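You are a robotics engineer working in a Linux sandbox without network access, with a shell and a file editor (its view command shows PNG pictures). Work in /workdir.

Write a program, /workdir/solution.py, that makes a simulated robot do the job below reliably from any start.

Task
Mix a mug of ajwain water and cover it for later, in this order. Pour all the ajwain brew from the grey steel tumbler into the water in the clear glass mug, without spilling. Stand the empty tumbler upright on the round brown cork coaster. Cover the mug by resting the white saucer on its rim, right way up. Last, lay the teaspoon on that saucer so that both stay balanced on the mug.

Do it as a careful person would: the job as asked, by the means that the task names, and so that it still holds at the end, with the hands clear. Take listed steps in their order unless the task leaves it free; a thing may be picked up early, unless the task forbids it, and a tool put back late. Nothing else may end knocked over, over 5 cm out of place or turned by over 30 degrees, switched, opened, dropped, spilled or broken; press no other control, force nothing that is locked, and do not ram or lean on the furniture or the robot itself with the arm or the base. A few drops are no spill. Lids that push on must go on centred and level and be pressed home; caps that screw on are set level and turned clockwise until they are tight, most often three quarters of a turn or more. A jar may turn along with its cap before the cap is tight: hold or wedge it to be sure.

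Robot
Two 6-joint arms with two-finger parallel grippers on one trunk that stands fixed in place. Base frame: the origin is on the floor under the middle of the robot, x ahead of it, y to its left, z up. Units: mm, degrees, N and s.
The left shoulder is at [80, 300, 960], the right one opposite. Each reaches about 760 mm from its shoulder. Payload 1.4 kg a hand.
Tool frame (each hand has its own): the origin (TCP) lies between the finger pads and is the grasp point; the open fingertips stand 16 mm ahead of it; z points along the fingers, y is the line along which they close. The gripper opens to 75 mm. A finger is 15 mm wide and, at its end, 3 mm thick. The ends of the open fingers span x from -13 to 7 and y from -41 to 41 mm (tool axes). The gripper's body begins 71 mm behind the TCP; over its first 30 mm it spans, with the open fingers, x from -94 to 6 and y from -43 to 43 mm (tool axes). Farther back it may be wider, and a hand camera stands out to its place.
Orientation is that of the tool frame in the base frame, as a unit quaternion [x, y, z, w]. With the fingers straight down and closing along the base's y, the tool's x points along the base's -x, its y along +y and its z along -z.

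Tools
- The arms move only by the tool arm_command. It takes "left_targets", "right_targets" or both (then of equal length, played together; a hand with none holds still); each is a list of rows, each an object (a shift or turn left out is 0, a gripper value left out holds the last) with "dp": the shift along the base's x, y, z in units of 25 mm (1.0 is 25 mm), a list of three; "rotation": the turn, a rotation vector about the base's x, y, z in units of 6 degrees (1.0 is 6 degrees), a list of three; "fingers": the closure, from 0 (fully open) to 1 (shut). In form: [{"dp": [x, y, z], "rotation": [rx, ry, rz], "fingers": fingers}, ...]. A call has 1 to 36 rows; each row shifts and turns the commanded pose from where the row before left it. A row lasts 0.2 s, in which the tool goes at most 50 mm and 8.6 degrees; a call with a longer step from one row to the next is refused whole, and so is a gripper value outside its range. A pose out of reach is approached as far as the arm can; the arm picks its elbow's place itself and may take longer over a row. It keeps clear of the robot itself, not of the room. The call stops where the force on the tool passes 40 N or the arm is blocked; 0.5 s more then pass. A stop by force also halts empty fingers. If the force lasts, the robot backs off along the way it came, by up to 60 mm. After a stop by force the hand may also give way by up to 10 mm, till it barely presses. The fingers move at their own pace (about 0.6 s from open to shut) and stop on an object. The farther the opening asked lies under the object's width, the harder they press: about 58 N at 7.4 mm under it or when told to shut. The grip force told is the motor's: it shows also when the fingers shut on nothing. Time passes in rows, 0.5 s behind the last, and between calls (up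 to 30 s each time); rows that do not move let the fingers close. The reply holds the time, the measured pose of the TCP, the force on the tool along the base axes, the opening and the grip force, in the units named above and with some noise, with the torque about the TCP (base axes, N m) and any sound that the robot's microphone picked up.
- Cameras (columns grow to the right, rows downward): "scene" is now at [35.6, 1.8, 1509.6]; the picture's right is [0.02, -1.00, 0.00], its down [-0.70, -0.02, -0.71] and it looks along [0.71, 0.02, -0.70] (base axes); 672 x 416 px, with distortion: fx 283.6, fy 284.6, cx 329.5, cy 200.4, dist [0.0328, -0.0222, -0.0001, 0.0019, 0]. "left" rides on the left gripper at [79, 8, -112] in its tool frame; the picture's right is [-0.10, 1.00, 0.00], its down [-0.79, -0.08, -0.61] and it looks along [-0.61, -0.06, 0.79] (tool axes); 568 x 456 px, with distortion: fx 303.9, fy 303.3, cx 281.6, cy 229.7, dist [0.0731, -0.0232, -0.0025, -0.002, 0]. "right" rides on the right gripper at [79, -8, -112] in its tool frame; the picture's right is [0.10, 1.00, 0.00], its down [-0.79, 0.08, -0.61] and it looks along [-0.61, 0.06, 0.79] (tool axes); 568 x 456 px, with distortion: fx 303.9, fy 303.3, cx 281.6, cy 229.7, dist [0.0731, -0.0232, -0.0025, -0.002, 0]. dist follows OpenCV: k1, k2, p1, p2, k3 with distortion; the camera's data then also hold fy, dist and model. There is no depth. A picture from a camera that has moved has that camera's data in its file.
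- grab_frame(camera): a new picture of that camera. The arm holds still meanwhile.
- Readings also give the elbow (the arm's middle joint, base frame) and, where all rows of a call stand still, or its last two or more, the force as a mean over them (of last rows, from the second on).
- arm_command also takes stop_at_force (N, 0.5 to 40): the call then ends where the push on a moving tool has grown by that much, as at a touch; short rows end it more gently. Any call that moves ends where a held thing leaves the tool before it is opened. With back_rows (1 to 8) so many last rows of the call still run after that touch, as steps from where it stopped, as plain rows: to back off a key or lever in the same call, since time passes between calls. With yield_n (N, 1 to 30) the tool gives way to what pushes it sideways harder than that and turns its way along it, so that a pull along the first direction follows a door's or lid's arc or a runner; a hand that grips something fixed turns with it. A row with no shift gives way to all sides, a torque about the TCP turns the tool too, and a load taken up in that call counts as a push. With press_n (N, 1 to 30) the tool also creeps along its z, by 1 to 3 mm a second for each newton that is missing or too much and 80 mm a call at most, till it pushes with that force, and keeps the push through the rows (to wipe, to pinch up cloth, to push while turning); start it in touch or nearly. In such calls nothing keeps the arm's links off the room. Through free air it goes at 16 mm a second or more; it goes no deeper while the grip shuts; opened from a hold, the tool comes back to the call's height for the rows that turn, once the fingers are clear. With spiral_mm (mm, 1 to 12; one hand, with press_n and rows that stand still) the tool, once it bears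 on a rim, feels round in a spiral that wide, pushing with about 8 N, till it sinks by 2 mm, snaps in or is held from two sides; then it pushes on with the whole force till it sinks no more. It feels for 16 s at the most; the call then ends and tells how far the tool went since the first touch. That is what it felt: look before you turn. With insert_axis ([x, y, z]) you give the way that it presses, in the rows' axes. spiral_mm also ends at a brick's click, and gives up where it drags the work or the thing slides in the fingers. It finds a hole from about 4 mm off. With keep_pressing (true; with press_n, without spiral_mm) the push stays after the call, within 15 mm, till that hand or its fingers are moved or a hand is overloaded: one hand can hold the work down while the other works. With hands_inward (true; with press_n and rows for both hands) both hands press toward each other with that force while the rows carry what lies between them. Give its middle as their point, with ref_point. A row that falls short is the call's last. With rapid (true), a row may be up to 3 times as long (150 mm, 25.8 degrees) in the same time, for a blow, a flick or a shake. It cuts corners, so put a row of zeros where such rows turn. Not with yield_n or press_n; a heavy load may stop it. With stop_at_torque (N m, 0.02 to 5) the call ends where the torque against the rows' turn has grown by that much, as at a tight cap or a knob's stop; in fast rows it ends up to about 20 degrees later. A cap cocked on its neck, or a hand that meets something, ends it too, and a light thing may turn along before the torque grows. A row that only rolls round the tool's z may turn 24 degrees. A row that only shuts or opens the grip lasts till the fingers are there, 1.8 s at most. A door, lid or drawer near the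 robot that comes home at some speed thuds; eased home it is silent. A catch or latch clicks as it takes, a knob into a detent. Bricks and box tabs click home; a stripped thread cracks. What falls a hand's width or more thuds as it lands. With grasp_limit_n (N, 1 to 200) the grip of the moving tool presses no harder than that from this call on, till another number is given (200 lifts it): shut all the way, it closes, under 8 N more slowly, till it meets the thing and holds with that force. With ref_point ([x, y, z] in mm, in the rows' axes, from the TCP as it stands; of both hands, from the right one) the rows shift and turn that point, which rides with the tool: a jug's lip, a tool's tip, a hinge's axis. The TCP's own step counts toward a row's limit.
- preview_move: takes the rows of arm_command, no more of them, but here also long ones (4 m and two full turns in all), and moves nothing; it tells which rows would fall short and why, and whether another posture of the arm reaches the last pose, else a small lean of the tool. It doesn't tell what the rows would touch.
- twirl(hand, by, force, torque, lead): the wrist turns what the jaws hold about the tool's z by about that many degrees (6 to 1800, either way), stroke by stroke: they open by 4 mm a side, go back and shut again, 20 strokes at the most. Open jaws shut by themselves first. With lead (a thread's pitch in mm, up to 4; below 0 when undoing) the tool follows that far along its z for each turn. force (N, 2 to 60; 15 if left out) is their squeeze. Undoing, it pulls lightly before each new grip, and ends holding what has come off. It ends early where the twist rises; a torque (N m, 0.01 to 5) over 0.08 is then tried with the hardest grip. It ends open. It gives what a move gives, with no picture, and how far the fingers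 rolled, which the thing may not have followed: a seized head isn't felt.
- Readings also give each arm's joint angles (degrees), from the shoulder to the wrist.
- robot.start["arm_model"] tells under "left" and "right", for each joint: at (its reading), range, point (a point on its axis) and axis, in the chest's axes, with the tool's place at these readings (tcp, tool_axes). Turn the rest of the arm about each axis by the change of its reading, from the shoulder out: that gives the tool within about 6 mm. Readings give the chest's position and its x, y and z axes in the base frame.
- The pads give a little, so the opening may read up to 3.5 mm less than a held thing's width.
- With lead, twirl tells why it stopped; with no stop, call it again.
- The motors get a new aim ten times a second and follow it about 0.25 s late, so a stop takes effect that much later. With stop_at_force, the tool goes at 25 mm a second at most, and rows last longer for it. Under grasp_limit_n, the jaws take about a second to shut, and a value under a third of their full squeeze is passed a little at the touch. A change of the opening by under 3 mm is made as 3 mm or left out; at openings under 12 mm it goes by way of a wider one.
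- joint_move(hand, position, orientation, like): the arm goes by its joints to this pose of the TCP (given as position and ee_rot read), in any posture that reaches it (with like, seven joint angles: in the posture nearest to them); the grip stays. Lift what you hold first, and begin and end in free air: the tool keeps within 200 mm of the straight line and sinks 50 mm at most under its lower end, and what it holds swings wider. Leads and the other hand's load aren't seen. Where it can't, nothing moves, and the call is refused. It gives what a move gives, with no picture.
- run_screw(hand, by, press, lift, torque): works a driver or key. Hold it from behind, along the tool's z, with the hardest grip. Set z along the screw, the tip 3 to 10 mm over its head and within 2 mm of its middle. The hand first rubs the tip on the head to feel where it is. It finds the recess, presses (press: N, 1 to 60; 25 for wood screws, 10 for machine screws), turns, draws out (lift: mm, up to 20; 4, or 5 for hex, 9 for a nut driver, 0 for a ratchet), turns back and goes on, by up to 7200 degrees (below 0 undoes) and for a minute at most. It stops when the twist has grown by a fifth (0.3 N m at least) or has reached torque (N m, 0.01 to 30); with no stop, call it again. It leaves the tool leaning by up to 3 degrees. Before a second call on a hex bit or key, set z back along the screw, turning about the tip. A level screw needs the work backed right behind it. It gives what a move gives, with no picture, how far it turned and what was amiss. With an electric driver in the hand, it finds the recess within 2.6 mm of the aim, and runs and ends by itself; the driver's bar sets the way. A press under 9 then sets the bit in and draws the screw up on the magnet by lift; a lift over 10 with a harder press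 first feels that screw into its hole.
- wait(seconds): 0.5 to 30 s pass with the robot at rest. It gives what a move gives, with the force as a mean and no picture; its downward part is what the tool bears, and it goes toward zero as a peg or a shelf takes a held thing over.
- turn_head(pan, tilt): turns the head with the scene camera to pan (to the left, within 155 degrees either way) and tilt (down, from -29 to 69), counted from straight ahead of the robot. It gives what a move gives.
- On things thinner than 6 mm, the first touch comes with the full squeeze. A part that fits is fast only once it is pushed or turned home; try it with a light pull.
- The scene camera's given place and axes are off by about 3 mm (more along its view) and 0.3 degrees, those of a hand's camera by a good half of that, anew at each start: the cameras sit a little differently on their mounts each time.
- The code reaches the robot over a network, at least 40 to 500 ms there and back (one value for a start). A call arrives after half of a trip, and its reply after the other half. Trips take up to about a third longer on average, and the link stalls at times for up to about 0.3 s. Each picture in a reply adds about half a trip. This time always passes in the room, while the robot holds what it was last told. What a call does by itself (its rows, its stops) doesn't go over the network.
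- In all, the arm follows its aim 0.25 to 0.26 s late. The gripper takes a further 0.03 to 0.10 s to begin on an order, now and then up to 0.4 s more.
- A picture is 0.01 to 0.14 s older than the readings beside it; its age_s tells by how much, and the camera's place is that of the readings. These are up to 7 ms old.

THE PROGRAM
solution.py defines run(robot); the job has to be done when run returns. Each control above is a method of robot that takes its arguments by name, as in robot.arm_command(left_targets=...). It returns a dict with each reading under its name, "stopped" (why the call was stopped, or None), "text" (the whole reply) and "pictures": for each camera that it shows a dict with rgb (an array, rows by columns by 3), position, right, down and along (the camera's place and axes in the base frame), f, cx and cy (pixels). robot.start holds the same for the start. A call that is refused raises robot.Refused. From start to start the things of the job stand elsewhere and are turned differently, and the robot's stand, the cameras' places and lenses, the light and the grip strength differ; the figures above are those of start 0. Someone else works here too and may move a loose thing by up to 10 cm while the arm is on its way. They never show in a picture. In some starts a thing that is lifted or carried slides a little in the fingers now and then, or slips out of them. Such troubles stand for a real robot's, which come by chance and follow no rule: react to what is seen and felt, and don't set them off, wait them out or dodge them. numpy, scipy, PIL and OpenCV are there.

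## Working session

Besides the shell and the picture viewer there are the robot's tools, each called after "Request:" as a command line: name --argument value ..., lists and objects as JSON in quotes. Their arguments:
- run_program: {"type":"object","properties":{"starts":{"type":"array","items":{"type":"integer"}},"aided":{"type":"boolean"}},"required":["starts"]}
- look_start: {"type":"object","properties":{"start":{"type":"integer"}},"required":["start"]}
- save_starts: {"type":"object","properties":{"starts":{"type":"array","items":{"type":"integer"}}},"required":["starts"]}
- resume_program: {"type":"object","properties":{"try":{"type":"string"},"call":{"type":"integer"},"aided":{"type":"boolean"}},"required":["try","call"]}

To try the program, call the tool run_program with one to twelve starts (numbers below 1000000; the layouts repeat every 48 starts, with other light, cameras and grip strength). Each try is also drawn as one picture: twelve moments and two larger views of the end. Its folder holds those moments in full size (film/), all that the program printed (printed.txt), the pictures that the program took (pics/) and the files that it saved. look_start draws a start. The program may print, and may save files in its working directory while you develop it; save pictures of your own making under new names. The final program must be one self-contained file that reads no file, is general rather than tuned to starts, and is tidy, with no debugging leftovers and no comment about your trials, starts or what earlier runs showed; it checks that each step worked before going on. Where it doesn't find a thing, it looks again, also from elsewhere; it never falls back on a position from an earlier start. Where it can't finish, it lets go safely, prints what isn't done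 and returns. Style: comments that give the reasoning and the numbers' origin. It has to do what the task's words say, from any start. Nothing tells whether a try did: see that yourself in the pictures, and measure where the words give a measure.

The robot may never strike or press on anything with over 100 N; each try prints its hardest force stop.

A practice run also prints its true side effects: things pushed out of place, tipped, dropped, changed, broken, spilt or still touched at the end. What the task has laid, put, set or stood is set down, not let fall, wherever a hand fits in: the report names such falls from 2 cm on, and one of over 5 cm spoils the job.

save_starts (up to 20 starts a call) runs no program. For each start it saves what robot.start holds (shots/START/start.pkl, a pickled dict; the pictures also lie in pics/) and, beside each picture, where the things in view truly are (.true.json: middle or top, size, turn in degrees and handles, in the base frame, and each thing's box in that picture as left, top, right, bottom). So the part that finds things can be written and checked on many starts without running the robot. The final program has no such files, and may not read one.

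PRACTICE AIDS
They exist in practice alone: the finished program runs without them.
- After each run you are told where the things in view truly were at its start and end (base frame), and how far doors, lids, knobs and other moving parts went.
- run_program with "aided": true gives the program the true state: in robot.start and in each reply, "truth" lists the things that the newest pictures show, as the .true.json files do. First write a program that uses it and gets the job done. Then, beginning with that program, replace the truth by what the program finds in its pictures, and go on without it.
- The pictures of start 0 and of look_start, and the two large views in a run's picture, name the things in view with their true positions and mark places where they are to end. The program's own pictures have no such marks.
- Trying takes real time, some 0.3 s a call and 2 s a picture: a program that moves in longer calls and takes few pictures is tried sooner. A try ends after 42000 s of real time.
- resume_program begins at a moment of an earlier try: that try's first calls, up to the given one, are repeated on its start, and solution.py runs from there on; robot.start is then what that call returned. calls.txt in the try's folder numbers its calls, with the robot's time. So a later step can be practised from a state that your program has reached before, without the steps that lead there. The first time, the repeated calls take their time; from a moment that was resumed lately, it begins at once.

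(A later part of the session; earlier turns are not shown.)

```bash
cd /workdir; sed -n 260,490p src/p2.py
```

```text
        """A thing's outline in the picture: pixels, outward normals, and how the pixels move with the state."""
        states = state + 0.01 * np.vstack([np.zeros(len(state)), np.eye(len(state))])
        seen = inverse(self.eye(picture, states)) @ self.pose(name, states)
        points, outward, along = outline(kind, place(inverse(seen[0])))
        pixels = picture.pixels(carry(seen, points))
        out, tangent = (picture.pixels(carry(seen[0], points + 0.1 * way)) - pixels[0] for way in (outward, along))
        normals = tangent[:, ::-1] * [1, -1] / (length(tangent)[:, None] + 1e-9)
        normals *= np.sign((normals * out).sum(1))[:, None]
        pixels += self.part("blur", states)[..., None] * normals
        return points, pixels[0], normals, (pixels[1:] - pixels[0]) / 0.01

    def fit(self, picture, name):
        """Fits a thing's outline to the picture, and keeps what that tells if it fits well. Gives the share
        of the outline that fits; 0 if the thing is not where it should be, None if too little of it shows."""
        least = 0.3 if self.holder[name] else 0.4
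        self.reset("blur", 0.35)                     # glare widens a bright thing by a part of a pixel
        kind = looks(name, place(inverse(self.pose(name)) @ self.eye(picture)))
        points, pixels, normals, slopes = self.project(picture, name, kind, self.state)
        shows = self.visible(picture, name, carry(self.pose(name), points))
        if shows.mean() < least:
            return None

        # First the outline is tried all over the three ways in which it is most in doubt.
        rows = (slopes * normals).sum(-1).T[shows]
        variances, modes = (part[..., -3:] for part in np.linalg.eigh(rows @ self.cov @ rows.T))
        ways = (self.cov @ rows.T @ modes / np.sqrt(variances)).T
        swings = np.sqrt(2 * variances / len(rows))  # pixels that the outline moves for one spread
        width = np.clip(0.3 * length(swings), 1.5, 5)
        counts = np.minimum(np.round(4.5 * swings / width), 14)
        trials = np.column_stack(grid(*[np.arange(-count, count + 1) * 3.5 / (count + 0.3) for count in counts]))
        spots = pixels[shows] + np.tensordot(trials @ ways, slopes[:, shows], 1)
        steps = picture.contrast(kind, spots - width * normals[shows], spots + width * normals[shows])
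        state = self.state + trials[np.argmax(np.clip(steps, -0.3, 1).mean(1) - 0.004 * length(trials) ** 2)] @ ways

        # Then each point is drawn to the strongest edge across it, within a shrinking range.
        for reach in np.maximum(2.5 * width * 0.65 ** np.arange(6), 2.0):
            points, pixels, normals, slopes = self.project(picture, name, kind, state)
            shows = self.visible(picture, name, carry(self.eye(picture) @ inverse(self.eye(picture, state))
                                                      @ self.pose(name, state), points))
            offsets = np.arange(-reach, reach + 0.1, 0.25)
            spots = pixels[:, None] + normals[:, None] * offsets[:, None]
            steps = picture.contrast(kind, spots - normals[:, None], spots + normals[:, None])
            steps *= sample(picture.free, spots)     # the edge of a finger is not the thing's
            best = steps.argmax(1)
            miss = offsets[best]
            found = shows & (steps.max(1) > 0.2) & (best > 0) & (best < len(offsets) - 1)
            weights = found / (1 + (2 * miss / reach) ** 4)
            rows = (slopes * normals).sum(-1).T
            pull = self.cov @ rows.T * weights
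            damping = np.eye(len(state)) + pull @ rows
            miss_before = miss + rows @ (state - self.state)
            state = self.state + np.linalg.solve(damping, pull @ miss_before)
        if shows.mean() < least:
            return None
        moved = rows @ (state - self.state)
        surprise = (weights * moved) @ (miss_before - moved)     # the correction in spreads, squared
        share = (found & (np.abs(miss) < 1.3)).sum() / shows.sum()
        if share < (0.8 if length(swings) > 25 else 0.65) or surprise > 40:      # a wide search also finds look-alikes
            return 0
        self.state, self.cov = state, np.linalg.solve(damping, self.cov)
        return share

    def fit_in_hand(self, picture, name, spread):
        """Follows a held thing. If its outline fits poorly where it was, tries the ways in which it may
        have slid and swivelled between the pads. Tells what check does."""
        hand, last, slots = self.holder[name], self.grip(name), self.slots[name]
        # The tumbler tapers, so it cannot move much while the opening stays the same.
        steady = name == "tumbler" and abs(self.opening[hand] - self.last_opening) < 0.3
        self.last_opening = self.opening[hand]
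        self.cov[slots, slots] += np.square(spread) * (0.03 if steady else 1)
        if name == "tumbler" and not steady:         # the fingers' edges squeeze its lip forward
            self.state[slots[4]] += 4
        before = copy.deepcopy(self)
        share = self.check(picture, name)
        if share is None or share > (0 if steady else 0.75):
            return share
        to_beat = 0.85 if steady else share + 0.1
        x, z, swivel = grid([0, 10, -10, 20], [0, 10, -10], [0, 12, -12, 24, 36])
        for seat in shift(x, 0, z + 12) @ turn("y", swivel) @ shift(0, 0, -12) @ last:     # about the fingertips
            trial = copy.deepcopy(before)
            trial.put(name, self.tool(hand) @ seat, spread, hand)
            fits = trial.fit(picture, name) or 0
            # Of so many trials some fit by chance, so the farther it would have slid, the better it has to fit.
            merit = fits - 0.003 * length(step_of(trial.grip(name) @ inverse(last)))
            if merit > to_beat:
                self.state, self.cov, self.anchor = trial.state, trial.cov, trial.anchor
                share, to_beat = fits, merit
        return share

    def match(self, picture, name, poses, probes, enough=1.0):
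        """How well a thing would explain the picture at each of many poses, from -1 to 1. A full score
        needs this share of the probes to be in view."""
        seen = (inverse(self.eye(picture)) @ poses).astype(np.float32)
        free = picture.free.copy()
        for other in set(self.anchor) - {name, "teaspoon"}:      # what shows another thing says nothing of this
            under = place(self.pose(other))[2] + HEIGHT[other] < place(poses)[0, 2] + 10
            corners = carry(inverse(self.eye(picture)) @ self.pose(other), hull(other))
            if not under and corners[:, 2].min() > 5:
                cv2.fillConvexPoly(free, cv2.convexHull(picture.pixels(corners).astype(np.int32)), 0)
        score = share = 0
        for weight, channel, full, inner, *outers in probes:
            pixels = picture.pixels(np.stack([carry(seen, points) for points in (inner, *outers)]))
            values = sample(picture.channels[channel], pixels)
            usable = (sample(free, pixels) * picture.inside(pixels)).min(0)
            score += weight * (np.clip((values[0] - values[1:]).min(0) / full, -1, 1) * usable).mean(-1)
            share += weight * usable.mean(-1)
        return score / np.maximum(share, enough)

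    def spoon_near(self, picture, pose):
        """The best pose of the teaspoon near a given one, and its score."""
        for size in (1.0, 0.3):
            x, y, yaw = grid(*[np.linspace(-10, 10, 9) * size] * 3)
            poses = pose @ shift(x, y) @ turn("z", yaw)
            scores = self.match(picture, "teaspoon", poses, PROBES["teaspoon"], enough=0.65)
            good = np.maximum(scores - scores.max() + 0.04, 0)       # the peak is flat: take its middle
            pose = pose @ shift(*np.average([x, y], 1, good)) @ turn("z", np.average(yaw, 0, good))
        return pose, scores.max()

    def check(self, picture, name):
        """Like fit, for any thing."""
        if name != "teaspoon":
            return self.fit(picture, name)
        points = carry(self.pose(name), np.vstack([spoon_handle(4), spoon_bowl(28, 20)]))
        sight = place(self.eye(picture)) - place(self.pose(name))
        if (points[:, 2].mean() > COUNTER + 20 or self.holder[name] or sight[2] < 0.42 * length(sight)
                or self.visible(picture, name, points).mean() < 0.8):
            return None                              # it only stands out on the worktop, and seen from above
        # The bowl alone scores well, so the handle has to prove itself against every other way round it.
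        x, y, yaw = grid([0, -4, 4], [0, -4, 4], np.arange(0, 360, 3))
        poses = self.spoon_near(picture, self.pose(name))[0] @ shift(50 + x, y) @ turn("z", yaw) @ shift(-50)
        handles = self.match(picture, name, poses, PROBES["handle"], enough=0.6)
        # From afar the handle's end glints like a bowl, so the whole is also tried end for end.
        pose, score = max((self.spoon_near(picture, poses[handles.argmax()] @ turn("z", way)) for way in (0, 180)),
                          key=lambda trial: trial[1])
        if min(score, handles.max()) < 0.58:
            return 0
        self.stand(name, pose)
        return score

    def find(self, picture, name, anywhere=False):
        """Searches for a thing about where it last was, or on all the worktop within reach."""
        x, y = grid(np.arange(328, 900, 4), np.arange(-600, 600, 4))     # from the worktop's front edge on
        near = np.hypot(x - 60, np.abs(y) - 300) < (680 if name == "teaspoon" else 830)
        if name in self.anchor:                      # others move it by 10 cm; the teaspoon's bowl is 5 cm off
            last = place(self.pose(name))
            about = length(np.column_stack([x, y]) - last[:2]) < 170
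            if (name != "teaspoon" and last[2] > COUNTER + 3
                    and self.find_among(picture, name, shift(x[about], y[about], last[2]))):
                return True
            if name == "tumbler" and "coaster" in self.anchor and length(self.offset(name, "coaster")) < 76:
                if self.find_on_cork(picture):
                    return True
                out, around = grid(np.arange(48, 76, 4), np.arange(0.0, 360, 4))     # half on it, it leans out
                ring = turn("z", around) @ shift(out, 0, 4) @ turn("y", 9.0) @ turn("z", -around)
                if self.find_among(picture, name, shift(*place(self.pose("coaster"))) @ ring):
                    return True
            near = near if anywhere else about
        return self.find_among(picture, name, shift(x[near], y[near], COUNTER))

    def find_among(self, picture, name, spots):
        """Scores a thing at these places, and takes the best one at which its outline fits as well."""
        poses = spots @ turn("z", bearing(place(spots) - place(self.eye(picture))))
        if name == "teaspoon":                       # try it every way round about the likeliest bowls
            bowls = np.argsort(-self.match(picture, name, poses, PROBES["bright spot"]))[:300]
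            poses = (poses[bowls, None] @ turn("z", np.arange(0.0, 360, 4)) @ shift(-50)).reshape(-1, 4, 4)
        scores = self.match(picture, name, poses, PROBES[name])
        before = copy.deepcopy((self.state, self.cov, self.anchor, self.holder))
        while scores.max() > LEAST_SCORE[name]:
            best = poses[scores.argmax()]
            self.stand(name, best)
            if self.check(picture, name):
                return True
            scores[length(place(poses) - place(best)) < 40] = 0
        self.state, self.cov, self.anchor, self.holder = before
        return False

    def find_on_cork(self, picture):
        """The tumbler's lip does not always stand out. Well on the coaster, it is also told by the cork it hides."""
        coaster, eye = at(self.pose("coaster")), self.eye(picture)
        cork = carry(coaster, np.vstack([arc(radius, 7, count=radius) for radius in range(4, 48, 4)]))
        shows = self.visible(picture, "tumbler", cork)
        if shows.mean() < 0.6:
            return False
        cork, sight = cork[shows], place(eye) - cork[shows]
        red = sample(picture.rgb, picture.pixels(carry(inverse(eye), cork)))[:, 0]
        x, y = grid(*[np.arange(-40, 41, 2)] * 2)
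        spots, up = coaster @ shift(x, y, 6), np.arange(0, 90, 6)[:, None]
        rays = cork + up[..., None] * sight / sight[:, 2:]
        crossed = length(rays[..., :2] - place(spots)[:, None, None, :2]) < 27.5 + 0.07 * up      # its tapered wall
        shade = (crossed * np.interp(up, [0, 30], [0.65, 1])).max(1)     # low down, the wall mirrors the cork
        shade, dark = shade - shade.mean(1, keepdims=True), red.mean() - red
        scores = shade @ dark / (length(shade) * length(dark) + 1e-6)
        best = scores.argmax()
        print("cork", scores[best].round(2), x[best], y[best])  # DEV
        # A bare coaster scores 0.6 at most. Farther out the foot may overhang, and the cork cannot tell how far.
        found = scores[best] > 0.8 and np.hypot(x, y)[best] < 32
        if found:
            self.stand("tumbler", spots[best])
        return found

    def colours(self, picture, name, points):
        """The logarithms of red, green and blue at those points of a thing that are in view."""
        points = carry(self.pose(name), points)
        pixels = picture.pixels(carry(inverse(self.eye(picture)), points))
        return sample(picture.log, pixels)[self.visible(picture, name, points)]

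    def water_colour(self, picture):
        """The hue of the water in the mug, as two colour differences; not numbers if it is hidden."""
        colours = self.colours(picture, "mug", np.vstack([arc(22, z, count=12) for z in (25, 35, 45)]))
        return np.median(np.diff(colours), 0) if len(colours) > 8 else np.full(2, np.nan)

    def find_edge(self, picture):
        """Finds where the worktop begins. From the nearest thing toward the robot, its grey gives way to the
        hue of the cupboards. Its front face, 30 mm high, looks like 25 mm more of it."""
        nearest = min(place(self.pose(name))[0] for name in DRUMS)
        out = np.arange(nearest + 60, 200, -4)
        rows = place(shift(out[:, None], np.arange(-200, 201, 20), COUNTER))
        pixels = picture.pixels(carry(inverse(self.eye(picture)), rows.reshape(-1, 3))).reshape(len(out), -1, 2)
        hues = np.median(np.diff(sample(picture.log, pixels)), 1)
        self.edge = min(out[np.argmax(length(hues - hues[0]) > 0.15)] + 25, nearest - 20)

    def dark_share(self, picture):
        """The share of the saucer's dish that something darker than its white covers."""
        dish = np.vstack([arc(radius, np.interp(radius, *DISH), count=2 * radius) for radius in range(3, 64, 3)])
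        grey = self.colours(picture, "saucer", dish).mean(1)
        return (grey < np.median(grey) - 0.12).sum() / len(dish) if len(grey) else 0.0
```

```bash
cd /workdir; cat src/p3.py
```

```text
# ---------------------------------------------------------------- moving an arm

def mesh(*counts):
    """Weights that turn the eight corners of a block into a lattice of points through it."""
    weights = np.ones((1, 1))
    for count in counts:
        share = np.linspace(0, 1, count)
        weights = np.kron(weights, np.column_stack([1 - share, share]))
    return weights


def between(first, last, count):
    """Poses on the straight way from one to another, turning evenly."""
    step = step_of(inverse(first) @ last)
    return first @ nudge(np.linspace(0, 1, count)[:, None] * step)


def strides(poses):
    """The length of each step of a path; a degree counts as 4 mm."""
    steps = step_of(inverse(poses[:-1]) @ poses[1:])
    return np.maximum(length(steps[:, :3]), 4 * length(steps[:, 3:]))


class Arm:
    """Moves one arm to true poses: past its joints' errors and friction, and clear of the things."""

    STICTION = np.array([0.25, 0.7, 0.5, 0.45, 0.25, 0.25])    # how far a joint's aim must lead it
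    SOFTNESS = np.array([0.72, 0.72, 0.72, 5.7, 5.7, 5.7])     # degrees that a joint gives per N m
    LATTICE = mesh(4, 4, 3)
    # The saucer's thin rim would pass between the lattice's points, and on the mug a touch knocks it off.
    KEEP_OUT = {"saucer": [(0, 85, -15, 20)]}

    def __init__(self, robot, world, hand):
        self.robot, self.world, self.hand = robot, world, hand
        self.chain = world.chain[hand]
        self.command = None                          # rows are steps from this pose
        self.bearing = np.zeros(6)                   # the part of its lead that holds up the load
        self.headroom = -2.0                         # least gap to the worktop: the blocks are a little large
        self.sync()

    @property
    def posture(self):
        return self.world.posture[self.hand]

    @property
    def pose(self):
        return self.world.tool(self.hand)

    @property
    def opening(self):
        return self.world.opening[self.hand]

    @property
    def held(self):
        return next((name for name, holder in self.world.holder.items() if holder == self.hand), None)

    def heading(self, pose):
        """The direction from the shoulder to a pose."""
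        return bearing(place(pose) - self.chain.base)

    def solve(self, poses):
        return self.chain.true_posture(poses, self.world.part(self.hand), self.world.load[self.hand])

    def poses(self, postures):
        return self.chain.true_pose(postures, self.world.part(self.hand), self.world.load[self.hand])

    def droop(self, posture):
        """How far the held thing's weight pulls the joints from their aim."""
        if not self.held:
            return np.zeros(6)
        frames = np.array(self.chain.frames(posture))
        middle = place(frames[6] @ self.world.grip(self.held) @ shift(0, 0, 0.4 * HEIGHT[self.held]))
        axes = frames[range(6), :3, [2, 1, 1, 1, 2, 0]]
        torques = np.cross(middle - place(frames[:6]), [0, 0, -self.world.load[self.hand] / 1000])
        return self.SOFTNESS * (torques * axes).sum(1)

    def lead(self):
        """How far the joints' aim lies beyond them, other than for the load."""
        return self.chain.solve(self.command)[0] - self.posture - self.bearing

    def sync(self):
        """A move on the spot, which makes the robot agree on the commanded pose."""
        self.command = self.chain.frames(self.posture + self.bearing)[-1]
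        with contextlib.suppress(self.robot.Refused):
            self.world.read(self.robot.joint_move(
                hand=self.hand, position=place(self.command).tolist(), like=self.world.joints[self.hand],
                orientation=Rotation.from_matrix(self.command[:3, :3]).as_quat().tolist()))

    def check_aim(self):
        """In free air, a lead beyond what friction explains means that the robot holds another aim."""
        if not self.held and np.abs(self.lead()).max() > 2.5:
            self.sync()

    def send(self, rows, **options):
        try:
            reply = self.robot.arm_command(**{self.hand + "_targets": rows}, **options)
        except self.robot.Refused as refusal:
            self.sync()
            raise Trouble(f"the {self.hand} arm refused a move ({refusal})") from None
        self.world.read(reply)
        if reply["stopped"]:                         # the rest of the rows was not played
            self.bearing = np.zeros(6)
            self.sync()
        name = self.held
        shut = name == "tumbler" and self.opening < LEAST_WIDTH[name]
        if shut or name and "left the tool" in (reply["stopped"] or ""):
            self.world.release(name)
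            raise Trouble(f"the {name} slipped out of the fingers")
        if reply["stopped"]:
            raise Trouble(f"the {self.hand} arm was stopped ({reply['stopped']})")

    def fingers(self, opening, **options):
        self.send([{"fingers": max(1 - opening / OPEN, 0)}] * 2, **options)

    def follow(self, path, pace):
        """Runs along postures at up to pace mm a row, easing in and out. A joint sticks until its aim
        leads it by a certain angle, so that lead is added in the direction in which it is to go."""
        path = np.vstack([self.posture, np.clip(path, self.chain.low, self.chain.high)])
        swings = 3 * np.abs(np.diff(path, axis=0)).max(1)            # a nearly straight arm folds fast, and overshoots
        along = np.r_[0, np.cumsum(np.maximum(strides(self.chain.frames(path)[-1]), swings) + 1e-6)]
        calls = int(along[-1] / (20 * pace)) + 1
        for start, end in itertools.pairwise(np.linspace(0, along[-1], calls + 1)):
            count = int(1.6 * (end - start) / pace) + 2
            stations = start + (end - start) * (1 - np.cos(np.linspace(0, np.pi, count + 1))) / 2
            postures = np.column_stack([np.interp(stations, along, joint) for joint in path.T])
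            # The robot's aim wanders by a millimetre, which is degrees to a nearly straight elbow. So a lead beyond
            # what friction explains is not taken back on a turn, but fades within a few seconds as the aim does.
            lead = np.clip(self.lead(), -self.STICTION, self.STICTION)
            wander, rows = self.lead() - lead, []
            for before, posture in itertools.pairwise(postures):
                lead += 4 * self.STICTION * (posture - before)       # reversed over half a degree
                lead, wander = np.clip(lead, -self.STICTION, self.STICTION), 0.92 * wander
                self.bearing = -self.droop(posture)
                step = step_of(inverse(self.command) @ self.chain.frames(posture + lead + wander + self.bearing)[-1])
                step /= max(1, length(step[:3]) / 48, length(step[3:]) / 8.4)    # a row's limits; the next catches up
                dp, rotation = step.reshape(2, 3) @ self.command[:3, :3].T
                rows.append({"dp": (dp / 25).tolist(), "rotation": (rotation / 6).tolist()})
                self.command = self.command @ nudge(step)
            self.send(rows + [{"dp": [0, 0, 0]}])

    def line(self, pose, pace=8):
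        self.follow(self.solve(between(self.pose, pose, 12))[0][1:], pace)

    def settle(self, pose, within, leeway=0):
        """Works off what friction has left of the way to a pose, as far as the joints' limits allow. The tool
        may stay above or below it by the leeway."""
        exact, height = np.clip(self.solve(pose)[0], self.chain.low, self.chain.high), place(pose)[2]
        for _ in range(5):
            goal = self.swung(exact, np.clip(place(self.pose)[2], height - leeway, height + leeway))
            if strides(self.poses(np.stack([self.posture, goal])))[0] < within:
                break
            self.follow(goal, 8)

    def swung(self, posture, height):
        """The posture in which the shoulder alone has taken the tool to this height. The tool works about
        level with the shoulder, so it moves nearly upright."""
        tool = place(self.poses(posture))
        return posture + np.degrees((tool[2] - height) / length((tool - self.chain.base)[:2])) * np.eye(6)[1]

    def lower(self, height):
        """Brings the tool down by the shoulder alone. On a straight way the elbow may have to turn back,
        and then it overshoots by up to a centimetre."""
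        if place(self.pose)[2] > height + 1.5:
            self.follow(self.swung(self.posture, height), 4)

    # ------------------------------------------------------------ keeping clear

    def other_arm(self):
        """Points that fill the other arm and what it holds, ready for asking distances."""
        world, hand = self.world, "right" if self.hand == "left" else "left"
        points = [(mesh(6, 4, 4) @ world.body(hand, world.posture[hand], world.opening[hand])).reshape(-1, 3)]
        points += [carry(world.pose(name), hull(name)) for name in world.anchor if world.holder[name] == hand]
        return KDTree(np.vstack(points))

    def gaps(self, postures, other_arm=None, opening=None, grip=None, skip=()):
        """For each posture, how far the arm with what it holds is from the worktop (first), from where
        the mug's handle may be (second), and from each thing and the other arm."""
        world = self.world
        corners = world.body(self.hand, postures, self.opening if opening is None else opening)
        points = (self.LATTICE @ corners).reshape(len(postures), -1, 3)
        name, in_hand = grip or (self.held, self.held and world.grip(self.held))
        if name and name not in skip:
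            points = np.concatenate([points, carry(self.poses(postures) @ in_hand, hull(name))], 1)
        far = np.full(points.shape[:2], 100.0)
        short = np.minimum(world.edge - 25 - points[..., 0], points[..., 2] - COUNTER + 50)    # over the doors' handles
        gaps = [np.maximum(points[..., 2] - COUNTER, short),
                world.gap("mug", points, [(0, 70, 0, 78)]) if "mug" in world.anchor else far,
                other_arm.query(points[:, ::5], distance_upper_bound=150)[0] - 50 if other_arm else far]
        gaps += [world.gap(other, points, self.KEEP_OUT.get(other)) for other in world.anchor
                 if other not in (name, *skip)]
        return np.stack([gap.min(1) for gap in gaps], 1)

    def travel(self, pose, pace=30):
        """Goes to a pose, if need be by way of points above, behind or beside both ends."""
        ends = np.stack([self.pose, pose])
        goal, slack = self.solve(pose)
        if slack < -3:
            raise Trouble(f"the {self.hand} arm does not reach that far")
        other_arm = self.other_arm()
        end_gaps = self.gaps(np.stack([self.posture, goal]), other_arm)

        def leg(corners, margin, nearest):
            """The postures on the way along some poses, or None if it is not clear."""
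            counts = (strides(np.stack(corners)) / 15).astype(int) + 2
            poses = np.vstack([between(*pair, count) for pair, count in zip(itertools.pairwise(corners), counts)])
            postures, slack = self.solve(poses)
            if not self.held:                        # only what is held must stay level
                postures, slack = np.linspace(postures[0], postures[-1], len(poses)), slack[[0, -1]]
            if slack.min() < -4 or place(poses)[:, 0].min() < nearest:
                return None
            # Close to its ends a way may be as tight as they are.
            away = length(place(self.poses(postures))[:, None] - place(ends))
            need = np.minimum(margin, (end_gaps + 0.01 * margin * away[..., None] - 2).min(1))
            return postures if (self.gaps(postures, other_arm) > need).all() else None

        def detour(pair):
            return strides(np.vstack([pair[0][0], pair[1][0][::-1]])).sum()

        steps = [shift([0, -back], 0, [0, up]) for back in (0, 25, 50, 110, 200) for up in (0, 40, 90, 140, 190)]
        # What is carried stays well over the worktop if it can, so that it would not fall to the floor.
        inside = min(*place(ends)[:, 0], self.world.edge + 150)
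        demands = [(25, inside - 35), (12, inside - 35)] if self.held else []
        if self.held == "teaspoon":                  # it lies near the edge: round the saucer rather by the side
            demands = [(25, inside - 10), (12, inside - 10), *demands]
            steps += [shift([0, -back, -back], [0, side, side], [0, 0, up])
                      for back in (0, 25) for side in (45, -45, 90, -90) for up in (90, 140)]
        for demand in demands + [(25, -np.inf), (12, -np.inf), (3, -np.inf)]:
            ways = []
            for end in ends:
                exits = [turn("z", self.heading(end)) @ step @ turn("z", -self.heading(end)) @ end for step in steps]
                ways.append([(way, postures) for way in exits if (postures := leg(way, *demand)) is not None])
            for (first, out), (last, back_in) in sorted(itertools.product(*ways), key=detour):
                across = leg([first[-1], last[-1]], *demand)
                if across is not None:
                    self.check_aim()
                    self.follow(np.vstack([out, across, back_in[::-1]]), pace)
                    return self.check_aim()
        raise Trouble(f"no free way for the {self.hand} arm")

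    def best(self, poses, cost, room=30, extra=None, **how):
        """The cheapest of many sequences of poses that the arm can follow clear of the things: its cost
        (infinite if there is none) and index. Too little room, or a joint near its limit, adds to the cost."""
        postures, slack = self.solve(poses)
        slack = slack.min(1)
        cost = np.where(slack > 0.3, cost + 2 * np.maximum(10 - slack, 0) + 0.1 * np.maximum(40 - slack, 0), np.inf)
        cost += 6 * np.maximum(21 - postures[..., 2].min(1), 0)      # there the elbow's friction can read as 40 N
        winner, lowest = None, np.inf
        for index in np.argsort(cost):
            if cost[index] >= lowest:
                break
            gaps = self.gaps(postures[index], **how)
            total = cost[index] + 3 * max(room - gaps[:, 1:].min(), 0) + 15 * max(3 - gaps[:, 1].min(), 0)
            total += extra(poses[index]) if extra else 0
            if gaps[:, 0].min() > self.headroom and gaps[:, 2:].min() > 0.15 * room and total < lowest:
                winner, lowest = index, total
        return lowest, winner
```

```bash
cd /workdir; cat src/p1.py
```

```text
"""Pours the brew into the mug, stands the tumbler on the coaster, covers the mug and lays the teaspoon on top.

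The arms' readings are off by millimetres and degrees, and the cameras give no depth. So one filter (World)
fits the things' known outlines in every picture, and estimates from that both where the things are and how
the arms truly stand. Arm moves a hand to true poses, clear of everything. Job weighs every hand and grip
against the arms' reach, and looks before and after each move that matters.

The gripper's sizes, the limits of a row and the cameras' errors are those of the robot's description. The
things' sizes and looks, the worktop's height and the hand's outline are measured in calibrated pictures, and
the joints' friction and softness on the arm. Costs only rank choices: 1 is about a millimetre off the ideal.
"""
import collections
import contextlib
import copy
import itertools

import cv2
import numpy as np
from scipy.spatial import KDTree
from scipy.spatial.transform import Rotation

# Units: mm, degrees, N. Poses are 4x4 matrices; most helpers take whole stacks of them.
COUNTER = 910.0                        # height of the worktop
SIDES = {"left": 1, "right": -1}       # sign of each shoulder's y
OPEN = 75.0                            # the gripper's full opening
GREY, WARMTH, EDGINESS, SHINE = range(4)     # the channels of a Picture


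class Trouble(Exception):
    """A step cannot be carried out, or did not work."""


# ---------------------------------------------------------------- geometry

def shift(x=0.0, y=0.0, z=0.0):
    x, y, z = np.broadcast_arrays(x, y, z)
    pose = np.broadcast_to(np.eye(4), x.shape + (4, 4)).copy()
    pose[..., :3, 3] = np.stack([x, y, z], -1)
    return pose


def turn(axis, degrees):
    i, j = {"x": (1, 2), "y": (2, 0), "z": (0, 1)}[axis]
    angle = np.radians(degrees)
    pose = shift(0 * angle)
    pose[..., i, i] = pose[..., j, j] = np.cos(angle)
    pose[..., j, i], pose[..., i, j] = np.sin(angle), -np.sin(angle)
    return pose


def nudge(step):
    """The pose that is a shift (first three numbers) and a rotation vector (last three)."""
    step = np.asarray(step, float)
    pose = shift(step[..., 0], step[..., 1], step[..., 2])
    pose[..., :3, :3] = Rotation.from_rotvec(step[..., 3:6], degrees=True).as_matrix()
    return pose


def step_of(pose):
    """The inverse of nudge."""
    return np.concatenate([place(pose), Rotation.from_matrix(pose[..., :3, :3]).as_rotvec(degrees=True)], -1)


def inverse(pose):
    return np.linalg.inv(pose)


def carry(pose, points):
    return np.asarray(points, float) @ np.swapaxes(pose[..., :3, :3], -1, -2) + pose[..., None, :3, 3]


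def place(pose):
    return pose[..., :3, 3]


def at(pose):
    """The upright pose at the same place."""
    return shift(*place(pose))


def lean(pose):
    """Angle of the pose's z axis from the vertical."""
    return np.degrees(np.arccos(np.clip(pose[..., 2, 2], -1, 1)))


def bearing(vector):
    return np.degrees(np.arctan2(vector[..., 1], vector[..., 0]))


def wrap(degrees):
    return (degrees + 180) % 360 - 180


def length(vector):
    return np.linalg.norm(vector, axis=-1)


def grid(*axes):
    """Every combination of the given values, as one flat array for each axis."""
    return [a.ravel().astype(float) for a in np.meshgrid(*axes, indexing="ij")]


def arc(radius, height, start=-180, end=180, count=48):
    angle = np.radians(start + (end - start) * (np.arange(count) + 0.5) / count)
    return np.column_stack([radius * np.cos(angle), radius * np.sin(angle), np.full(count, float(height))])


def aim(heading, pitch, roll=0.0):
    """Tool orientation: fingers along the heading, pitched below the horizontal. At roll 0 they
    close sideways and the hand camera hangs underneath."""
    return turn("z", heading) @ turn("y", pitch) @ turn("x", roll) @ turn("y", 90.0)


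def read_pose(reply, hand):
    pose = shift(*reply[hand + "_position"])
    pose[:3, :3] = Rotation.from_quat(reply[hand + "_ee_rot"]).as_matrix()
    return pose


class Picture:
    """One frame with its lens. The pose is the one given with it, errors included."""

    def __init__(self, camera, data):
        self.camera = camera
        self.rgb = cv2.GaussianBlur(np.asarray(data["rgb"], np.float32), (0, 0), 0.7)
        self.pose = shift(*data["position"])
        axes = np.column_stack([data["right"], data["down"], data["along"]])
        self.pose[:3, :3] = Rotation.from_matrix(axes).as_matrix()
        self.focal = np.array([data["f"], data["fy"]], float)
        self.centre = np.array([data["cx"], data["cy"]], float)
        self.dist = np.array(data["dist"], float)
        self.size = np.array(self.rgb.shape[1::-1])
        self.log = log = np.log(self.rgb + 10)       # logarithms: the same contrast in any light
        edginess = cv2.GaussianBlur(np.hypot(*np.gradient(log, axis=(0, 1))).max(2), (0, 0), 0.8)
        grey, warmth = log.mean(2), log[..., 0] - log[..., 2]
        # Cork is as bright as the tumbler's lip, but warmer by 0.5: this dims it to the worktop's grey.
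        dimmed = grey - 3 * np.maximum(warmth - np.median(warmth) - 0.1, 0)
        self.channels = [grey, warmth, edginess, np.maximum(dimmed, np.minimum(grey, np.percentile(grey, 25)))]

    def contrast(self, kind, inner, outer):
        """The step across a thing's edge between pairs of pixels; a clear one is about 1 or more."""
        if kind.endswith("side"):                    # may be lighter or darker than what is behind it
            return 1.5 * length(sample(self.log, inner) - sample(self.log, outer))
        if kind in ("saucer", "coaster"):            # white, and orange
            return (sample(self.rgb, inner) - sample(self.rgb, outer)) @ (
                [0.0033] * 3 if kind == "saucer" else [0.02, 0, -0.02])
        channel, gain = (SHINE, 2) if kind == "tumbler" else (GREY, 3)
        return gain * (sample(self.channels[channel], inner) - sample(self.channels[channel], outer))

    def pixels(self, points):
        """Where points, given in the camera's own frame, show. Those behind it land far outside."""
        depth = np.maximum(points[..., 2], 1.0)
        x, y = points[..., 0] / depth, points[..., 1] / depth
        k1, k2, p1, p2, k3 = self.dist
        r2 = np.minimum(x * x + y * y, 2.5)          # the lens polynomial only holds in the picture
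        gain = 1 + r2 * (k1 + r2 * (k2 + r2 * k3))
        bent = [x * gain + 2 * p1 * x * y + p2 * (r2 + 2 * x * x), y * gain + 2 * p2 * x * y + p1 * (r2 + 2 * y * y)]
        return np.stack(bent, -1) * self.focal + self.centre

    def inside(self, pixels, border=3):
        return ((pixels > border) & (pixels < self.size - 1 - border)).all(-1)


def sample(image, pixels):
    """The image's values at any array of pixel places, interpolated."""
    flat = pixels.reshape(-1, 2).astype(np.float32)
    rows = np.pad(flat, ((0, 1024 - len(flat) % 1024), (0, 0))).reshape(-1, 1024, 2)   # remap wants a 2-D map
    values = cv2.remap(image, rows, None, cv2.INTER_LINEAR, borderMode=cv2.BORDER_REPLICATE)
    return values.reshape((-1,) + image.shape[2:])[:len(flat)].reshape(pixels.shape[:-1] + image.shape[2:])


# ---------------------------------------------------------------- kinematics

class Chain:
    """One arm in closed form. A posture is six angles: the heading of the arm's plane, the pitch of
    the upper arm, the bends of the elbow and of the wrist in that plane, the wrist's yaw and roll."""

    def __init__(self, model, chest):
        real = [0, 1, 3, 4, 5, 6]                    # the list of seven holds one dummy joint
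        points = np.array(model["point"])[real] + chest
        axes = np.array(model["axis"])[real]
        tool = shift(*(np.array(model["tcp"]) + chest))
        tool[:3, :3] = Rotation.from_matrix(np.array(model["tool_axes"]).T).as_matrix()
        wrist = points[5] + axes[5] * ((points[4] - points[5]) @ axes[5])    # where the last two axes cross
        self.base = np.r_[points[0, :2], points[1, 2]]
        self.links = [length(a - b) for a, b in itertools.pairwise([self.base, *points[1:4], wrist])]
        self.flange = shift(*-carry(inverse(tool), [wrist])[0])
        posture = self.solve(tool)[0]
        frames = self.frames(posture)
        sense = np.sign([axis @ frame[:3, k] for axis, frame, k in zip(axes, frames, (2, 1, 1, 1, 2, 0))])
        ends = posture[:, None] + sense[:, None] * (np.array(model["range"])[real] - np.array(model["at"])[real, None])
        self.low, self.high = ends.min(1), ends.max(1)
        self.low[2] = 16.0     # a straighter elbow is all but singular, and would add only 5 mm of reach

    def frames(self, posture):
        """The frames after each of the six joints, and the tool's."""
        angle = np.moveaxis(posture, -1, 0)
        frames = [shift(*self.base) @ turn("z", angle[0])]
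        for link, axis, value in zip(self.links + [0.0], "yyyzx", angle[1:]):
            frames.append(frames[-1] @ shift(link) @ turn(axis, value))
        return frames + [frames[-1] @ turn("y", 90.0) @ self.flange]

    def solve(self, tool, least_bend=0.0):
        """The elbow-up posture nearest to a tool pose, and how far the arm is too short for it."""
        wrist = tool @ inverse(self.flange)
        offset = place(wrist) - self.base
        heading = bearing(offset)
        m = turn("z", -heading) @ wrist @ turn("y", -90.0)
        pitch = np.arctan2(-m[..., 2, 0], m[..., 0, 0])
        yaw = np.arcsin(np.clip(m[..., 1, 0], -1, 1))
        roll = np.arctan2(-m[..., 1, 2], m[..., 1, 1])
        shoulder, upper, fore, last = self.links
        out = length(offset[..., :2]) - shoulder - last * np.cos(pitch)
        up = offset[..., 2] + last * np.sin(pitch)
        span = np.hypot(out, up)
        straightest = np.cos(np.radians(least_bend))
        elbow = np.arccos(np.clip((span ** 2 - upper ** 2 - fore ** 2) / (2 * upper * fore), -1, straightest))
        short = np.maximum(span - np.sqrt(upper ** 2 + fore ** 2 + 2 * upper * fore * straightest), 0)
        lift = -np.arctan2(up, out) - np.arctan2(fore * np.sin(elbow), upper + fore * np.cos(elbow))
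        angles = np.degrees(np.stack([lift, elbow, pitch - lift - elbow, yaw, roll], -1))
        return np.concatenate([heading[..., None], wrap(angles)], -1), short

    def slack(self, posture):
        """Degrees left to the nearest joint limit."""
        return np.minimum(posture - self.low, self.high - posture).min(-1)

    def bend(self, posture, error, load):
        """What the joints truly stand beyond their readings: a zero error each (error[:6]), and sag
        under the weight's torque (error[6:10], degrees per N m, for the joints that carry it)."""
        frames = self.frames(posture)
        joints = [place(f) for f in frames]
        hand = place(frames[6] @ shift(-44, 0, -100))
        # Rough weights of upper arm, forearm, wrist and hand; the sag rates take up their errors.
        weights = [((joints[1] + joints[2]) / 2, 14), ((joints[2] + joints[3]) / 2, 10), (joints[4], 8),
                   (hand, 7), (joints[6], load)]
        bend = error[..., :6] + 0 * posture
        for joint, axis in ((1, 1), (2, 1), (3, 1), (4, 2)):
            lever = sum(newtons * (point - joints[joint]) for point, newtons in weights[joint - 1:]) / 1000
            about = frames[joint][..., :3, axis]
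            torque = lever[..., 0] * about[..., 1] - lever[..., 1] * about[..., 0]
            bend[..., joint] += error[..., 5 + joint] * torque
        return bend

    def footing(self, error):
        """How the arm's mount is shifted (error[10:13]) and tipped (error[13:15])."""
        return shift(*self.base) @ nudge(error[..., 10:16] * [1, 1, 1, 1, 1, 0]) @ shift(*-self.base)

    def true_pose(self, posture, error, load):
        return self.footing(error) @ self.frames(posture + self.bend(posture, error, load))[-1]

    def true_posture(self, tool, error, load):
        """The readings at which the tool truly has this pose, and their slack (below 0: no such)."""
        posture, short = self.solve(inverse(self.footing(error)) @ tool, self.low[2])
        posture = posture - self.bend(posture, error, load)
        slack = np.where(short > 0, -short, self.slack(posture))
        # Where the elbow is at its limit, shoulder and wrist make up for it: the tool stays short, but on its line.
        return posture + np.maximum(self.low[2] - posture[..., 2:3], 0) * [0, -0.5, 1, -0.5, 0, 0], slack
```

```bash
cd /workdir/dev; cat c74.py; cat c75.py; cat pic.py; cat c56.py; cat wrap.py; cat wrap2.py
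```

```text
from c56 import *
import sys
# draws the state after each picture (the next snapshot's filter state, this picture's postures)
run=sys.argv[1]; ims=[]; job,w=restore(run,int(sys.argv[2]))
for n in map(int,sys.argv[2:]):
    cam,sn=job.snap[n]; w.__dict__.update(copy.deepcopy(sn)); pic=w.develop(cam,job.log[n-1][2]['pictures'][cam])
    nx=job.snap[min([k for k in job.snap if k>n] or [n])][1]
    if nx['holder']==sn['holder']: w.state,w.anchor=copy.deepcopy((nx['state'],nx['anchor']))
    ims.append(draw(w,pic)); print(n,cam,{k[:3]:place(w.pose(k)).round() for k in w.anchor})
mosaic(ims,3)
from c56 import *
import sys
run=sys.argv[1]; job,w=restore(run,int(sys.argv[2])); ims=[]
fit0=World.fit
for n in map(int,sys.argv[2:]):
    cam,sn=job.snap[n]; w.__dict__.update(copy.deepcopy(sn)); pic=w.develop(cam,job.log[n-1][2]['pictures'][cam]); w.last_opening=w.opening[cam]+.4
    b=w.grip('tumbler')
    def fit(s,p,name):
        r=fit0(s,p,name)
        if r:
            kind=looks(name,place(inverse(s.pose(name))@s.eye(p))); pts=s.project(p,name,kind,s.state)[0]; v=s.visible(p,name,carry(s.pose(name),pts))
            print('   share %.2f shown %d fitted %.0f'%(r,v.sum(),r*v.sum()),step_of(s.grip(name)@inverse(b)).round())
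        else: print('   ',r,end='')
        return r
    World.fit=fit; print(n,w.opening[cam]); ims.append(draw(w,pic,['tumbler'],2)[160:800,300:860]); w.fit_in_hand(pic,'tumbler',IN_HAND['tumbler']); World.fit=fit0; ims.append(draw(w,pic,['tumbler'],2)[160:800,300:860])
mosaic(ims,4)
"""pic.py run ncols scale idx...: pictures by their number in the dev log"""
import sys,glob,pickle,os,subprocess
run=sorted(glob.glob('/workdir/runs/'+sys.argv[1]+'*'))[0]; s,log=pickle.load(open(run+'/log.pkl','rb'))
files=sorted((f for f in glob.glob(run+'/pics/*.png') if not os.path.basename(f).startswith('000')),key=lambda f:int(os.path.basename(f).split('_')[0]))
m={i+1:files.pop(0) for i,(k,kw,r) in enumerate(log) if k=='grab_frame' and files}
import cv2,numpy as np
n,sc=int(sys.argv[2]),float(sys.argv[3]); ims=[]
for a in sys.argv[4:]:
    im=cv2.imread(m[int(a)]); im=(255*(im/255)**.75).astype(np.uint8)
    if not m[int(a)].endswith('scene.png'): im=im[::-1,::-1].copy()
    im=cv2.resize(im,None,fx=sc,fy=sc,interpolation=cv2.INTER_CUBIC if sc>1 else cv2.INTER_AREA); cv2.putText(im,'#'+a,(5,18),0,.55,(0,255,255),1); ims.append(im)
h=max(i.shape[0] for i in ims);w=max(i.shape[1] for i in ims)
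ims=[cv2.copyMakeBorder(i,0,h-i.shape[0],0,w-i.shape[1],0) for i in ims]
while len(ims)%n: ims.append(np.zeros_like(ims[0]))
cv2.imwrite('/workdir/dev/t.png',np.vstack([np.hstack(ims[i:i+n]) for i in range(0,len(ims),n)]))
from lib import *
class R:
    class Refused(Exception): pass
    def joint_move(self,**k): raise self.Refused()
def restore(run,n):
    run='/workdir/runs/'+run; s,log=load(run); snap=pickle.load(open(run+'/snap.pkl','rb')); R.start=s; job=Job(R()); w=job.world
    w.__dict__.update(copy.deepcopy(snap[n][1])); job.log=log; job.snap=snap; return job,w
if __name__=='__main__':
    job,w=restore('042_start40',93); w.edge=383; arm=job.arms['left']; t=time.time()
    c,_,g=job.plan_held(arm,job.aside('tumbler')); print(c,g is not None and (place(g[-1]),lean(g[-1]),lean(job.tool_for(arm,g[-1]))-90),time.time()-t)
    job,w=restore('042_start24',146); w.edge=480
    for n in (146,148,150,152,154,157,163,165):
        w.__dict__.update(copy.deepcopy(job.snap[n][1])); cam=job.snap[n][0]; pic=w.develop(cam,job.log[n-1][2]['pictures'][cam])
        r=w.find(pic,'tumbler',True); P=w.pose('tumbler'); print(n,cam,r,place(P@shift(0,0,46.5)),lean(P),w.offset('tumbler','coaster'))
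        if r:
            P=at(P)@turn('z',bearing(-w.offset('tumbler','coaster')))
            class Stop(Exception): pass
            def ps(ways,cost,t,f=Job.plan_stroke):
                a,i=f(job,ways,cost,t); print('   push',a.hand,i is not None and (place(inverse(P)@ways[i,1]@shift(0,0,16)),lean(ways[i,1])-90)); return a,None
            job.plan_stroke=ps; job.push_tumbler()


# ---- development wrapper
import pickle as _pk, traceback as _tb
np.set_printoptions(precision=1, suppress=True, linewidth=200)
_TN={'saucer':'saucer','coaster':'coaster','tumbler':'steel tumbler','mug':'rim of the glass mug','teaspoon':'teaspoon'}
class _Proxy:
    def __init__(s, r): s.r=r; s.start=r.start; s.Refused=r.Refused; s.log=[]; s.truth=r.start.get('truth',[]); s.clock=0
    def __getattr__(s, k):
        def f(**kw):
            try: rep=getattr(s.r,k)(**kw)
            except s.r.Refused as e:
                s.log.append((k,kw,('refused',str(e)))); print('REFUSED',k,e); raise
            small={a:b for a,b in rep.items() if a!='pictures'}
            small['pictures']={c:{a:b for a,b in p.items() if a!='rgb'} for c,p in rep.get('pictures',{}).items()}
            s.log.append((k,kw,small)); s.clock=rep.get('clock',s.clock)
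            if rep.get('truth'): s.truth=rep['truth']
            extra=[l for l in rep['text'].split('\n') if l.split(':')[0] not in rep and l.strip() and l!='taken']
            if rep['stopped'] or extra: print('   [%d] %s stopped=%s %s'%(len(s.log),k,rep['stopped'],' / '.join(extra)[:300]))
            return rep
        return f
def tr(robot,name):
    for t in robot.truth:
        if t['name']==_TN[name]: return 'true %s tilt %s yaw %s'%(np.array(t.get('centre') or t.get('top')).astype(int),t.get('tilt'),t.get('yaw'))+str({k:v for k,v in t.items() if k not in('name','centre','top','size','yaw','tilt','foot_top_z','box','handles')} or '')
    return name+' not in truth'
_run=run
_out=open('dev.txt','w'); _print=print
def print(*a):
    _print(*a,file=_out,flush=True)
    if str(a[0]).startswith(('Trouble','Cannot','The hands','Done')): _print(*a)
def run(robot):
    p=_Proxy(robot)
    try: _run(p)
    except Exception: print(_tb.format_exc()); _print(_tb.format_exc()[-200:])
    _pk.dump((robot.start,p.log),open('log.pkl','wb'))
def _note(arm, what, name=None, tool=None):
    job=_J[0]; r=job.robot; w=job.world; name=name or arm.held or _J[1]
    if r.truth: r.grab_frame(camera=arm.hand)
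    e=''
    if tool is not None:
        e=step_of(arm.pose@inverse(tool)); e[:3]=place(arm.pose)-place(tool); e='err %s'%e
    est=''
    if name in w.anchor: P=w.pose(name); est='%s %.0f'%(place(P@shift(0,0,HEIGHT[name]/2)),lean(P))+(' yaw %.0f'%bearing(P[:3,0]) if name=='teaspoon' else '')
    print('%4d #%d %-7s %s %s w %.1f | est %s | %s'%(r.clock,len(r.log),what,arm.hand[0],e,arm.opening,est,tr(r,name) if r.truth and name else ''))
_J=[None,None]
def _wrap(cls,name,after=None,before=None):
    f=getattr(cls,name)
    def g(self,*a,**k):
        if before: before(self,*a,**k)
        out=f(self,*a,**k)
        if after: after(self,*a,**k)
        return out
    setattr(cls,name,g)
_wrap(Job,'__init__',lambda s,r: _J.__setitem__(0,s))
def _pk0(s,arm,name,grip):
    _J[1]=name; print('PICK',name,arm.hand,np.argmin([abs(g-grip).sum() for g,_ in grips(name)]))
_wrap(Job,'pick',before=_pk0)
_wrap(Arm,'fingers',lambda s,o,**k: (o==0 or s.world.anchor and _J[1] and length(place(s.pose)-place(s.world.pose(_J[1])))<110) and _note(s,'jaws%d'%o))
_wrap(Arm,'line',lambda s,p,*a: _J[1] and _note(s,'line',None,p))
_wrap(Arm,'settle',lambda s,p,w=0,**k: w<4 and _note(s,'settle',None,p))
_wrap(Job,'set_down',before=lambda s,arm,p: print('SET',arm.held,place(p),'lean %.0f'%lean(p),'pitch %.0f'%(lean(s.tool_for(arm,p))-90)))
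_look=Job.look
def _look2(self,camera,sought=(),anywhere=False):
    w=self.world; q={}; chk=w.check; fnd=w.find
    def check(p,n):
        r=chk(p,n)
        if r is not None and n not in q: q[n]='%s%s%s'%(n[:3],'+' if r else '-','%.2f'%r if 0<r<.75 else '')
        return r
    def find(p,n,a=False):
        q.setdefault(n,''); b=n in w.anchor and place(w.pose(n)); r=fnd(p,n,a); q[n]+=' find-%s%s'%(n[:3],('=%s'%(place(w.pose(n))-b)[:2] if b is not False else '!') if r else '?'); return r
    w.check=check; w.find=find
    try: out=_look(self,camera,sought,anywhere)
    finally: del w.check, w.find
    o='     #%d %-5s %s'%(len(self.robot.log),camera,' '.join(q.values()))
    for n in w.anchor:
        if w.holder[n]==camera and out[n]: o+=' d%s'%w.part(n)
    last=self.__dict__.setdefault('_t',{})
    for t in self.robot.truth:
        n=[n for n in _TN if _TN[n]==t['name']]
        if not n: continue
        c=np.array(t.get('centre') or t['top'])
        if n[0] in last and length(c-last[n[0]])>2 and not w.holder.get(n[0]): o+=' MOVED %s %s'%(n[0],c-last[n[0]])
        last[n[0]]=c
        if w.holder.get(n[0]): del last[n[0]]
    print(o); return out
Job.look=_look2
_ds=World.dark_share
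def _ds2(w,p):
    v=_ds(w,p); print('dark %.3f'%v); return v
World.dark_share=_ds2
_dev=World.develop; _snap={}
def _develop(w,camera,data):
    _snap[len(_J[0].robot.log)]=(camera,copy.deepcopy({k:getattr(w,k) for k in ('state','cov','posture','opening','load','anchor','holder')})); return _dev(w,camera,data)
World.develop=_develop
_run2=run
def run(robot):
    _run2(robot); _pk.dump(_snap,open('snap.pkl','wb'))
_cg=Job.check_grip
def _cg2(self,arm):
    w=self.world; n=arm.held; b=w.grip(n); _sh=_cg(self,arm); d=step_of(w.grip(n)@inverse(b)); o=''
    if n=='tumbler':
        g=inverse(w.grip(n)); tip=carry(g,[[0,0,16]])[0]; dirn=g[:2,2]/length(g[:2,2]); o='d%.0f h%.0f p%.0f'%(tip[:2]@dirn,tip[2],lean(g)-90)
    if n!='teaspoon': print('     #%d grip  %s w%.1f %s %s lean %.0f'%(len(self.robot.log),n[:3],arm.opening,'LOST' if not d.round(6).any() else d.round(),o,lean(w.pose(n))))
    return _sh
Job.check_grip=_cg2
_wc=World.water_colour
def _wc2(w,p):
    v=_wc(w,p); print('water %.2f %.2f'%tuple(v)); return v
World.water_colour=_wc2
# ---- fault injection (dev only)
_FAULT=None
if _FAULT=='saucer':
    _sd0=Job.set_down
    def _sd1(self,arm,pose,done=[]):
        if arm.held=='saucer' and not done: done.append(1); pose=shift(8,6,0)@pose
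        return _sd0(self,arm,pose)
    Job.set_down=_sd1
_rk=Job.rake; _raked=[]
def _rk2(self):
    w=self.world; _J[1]='teaspoon'; a=w.pose('teaspoon'); _rk(self); b=w.pose('teaspoon')
    print('RAKE',place(a)[:2],'%.0f'%bearing(a[:3,0]),'->',place(b)[:2],'%.0f'%bearing(b[:3,0]),'edge %.0f'%w.edge)
    if place(b)[0]<place(a)[0]-20 and self.can_take is not None: _raked.append(1)
Job.rake=_rk2
if _FAULT=='rake':
    _ft=Job.fetch
    def _ft2(self,name,*a,**k):
        for _ in range(2):
            if name=='teaspoon' and not _raked and not self.world.holder[name]:
                try: self.rake()
                except Trouble as t: print('forced rake:',t); _raked.append(0)
        return _ft(self,name,*a,**k)
    Job.fetch=_ft2
_cal=Job.calibrate
def _cal2(self,arm):
    print('CALIBRATE',arm.hand); _cal(self,arm)
Job.calibrate=_cal2
if _FAULT=='calib':
    _sv=Job.survey; _dv=World.develop; _once=[]
    def _sv2(self):
        _sv(self); w=self.world; w.state[w.slots['right'][[0,4]]]+=[2.0,1.5]; print('POISONED')
    Job.survey=_sv2
    _lk=Job.look
    def _lk2(self,camera,*a,**k):
        out=_lk(self,camera,*a,**k)
        if camera=='left' and not _once: _once.append(1); w=self.world; w.state[w.slots['left'][[0,3]]]+=[3.0,4]; print('FALSE FIRST FIT')
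        return out
    Job.look=_lk2
```

```bash
cd /workdir; grep -n "" runs/051_start287/dev.txt | sed -n 1,400p | cut -c1-220 | awk '/#8[5-9]|#9[0-9]|#10[0-9]/' | head -60; sed -n 85,110p runs/051_start287/calls.txt | cut -c1-200
```

```text
56: 230 #86 line    l err [ 0.2  0.8 -0.9  0.1  0.2 -0.1] w 74.9 | est [498.9  -0.9 956.4] 0 | 
57: 230 #86 settle  l err [ 0.2  0.8 -0.9  0.1  0.2 -0.1] w 74.9 | est [498.9  -0.9 956.4] 0 | 
58: 232 #87 jaws0   l  w 67.2 | est [498.9  -0.9 956.4] 0 | 
59: 235 #88 line    l err [ 0.1 -0.5 -1.  -0.1 -0.2  0.1] w 64.1 | est [500.1  -0.8 985.1] 0 | 
60:     #89 grip  tum w64.1 [ 9. -1. -8.  0. 25. -0.] d18 h48 p3 lean 25
63:     #91 grip  tum w64.1 [-0.  0. -1. -0. -1. -0.] d19 h47 p4 lean 1
64: 259 #92 line    l err [ 1.4  0.2 -0.6  0.2 -0.1  0.1] w 64.1 | est [411.7   0.2 980.9] 0 | 
66: 260 #93 line    l err [-0.1 -0.7  0.   0.1  0.1  0.1] w 64.1 | est [410.1  -0.8 971.4] 2 | 
67: 260 #93 settle  l err [-0.1 -0.7  0.   0.1  0.1  0.1] w 64.1 | est [410.1  -0.8 971.4] 2 | 
68: 267 #97 jaws75  l  w 74.9 | est [410.8  -2.6 956.5] 0 | 
69: 269 #98 line    l err [ 0.7  0.4 -1.5  0.3 -0.   0.1] w 74.9 | est [410.8  -2.6 956.5] 0 | 
70: 272 #99 line    l err [-0.   1.2 -0.   0.2 -0.   0.1] w 74.9 | est [410.8  -2.6 956.5] 0 | 
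73: 275 #100 jaws75  l  w 74.9 | est [410.8  -2.6 956.5] 0 | 
74:     #102 scene sau+ tum+ mug+ tea+
75:     #103 left  sau+ tum+ mug+ tea+
76:     #105 scene sau+ coa+ mug+ tea+  find-tum?
77:     #106 left  sau+ tum- find-tum? mug-
78:     #108 right coa+ tum- find-tum? mug+
85 226.7 s arm_command
86 230.4 s arm_command
87 232.3 s arm_command
88 235.3 s arm_command
89 235.6 s grab_frame
90 256.8 s arm_command
91 257.1 s grab_frame
92 259.0 s arm_command
93 260.9 s arm_command
94 262.9 s arm_command
95 264.6 s arm_command
96 266.0 s arm_command
97 267.3 s arm_command
98 269.9 s arm_command
99 272.6 s arm_command
100 275.5 s arm_command
101 280.5 s arm_command
102 280.8 s grab_frame
103 281.2 s grab_frame
104 284.9 s arm_command
105 285.2 s grab_frame
106 285.7 s grab_frame
107 292.5 s arm_command
108 292.8 s grab_frame
109 294.6 s arm_command
110 294.9 s grab_frame
```

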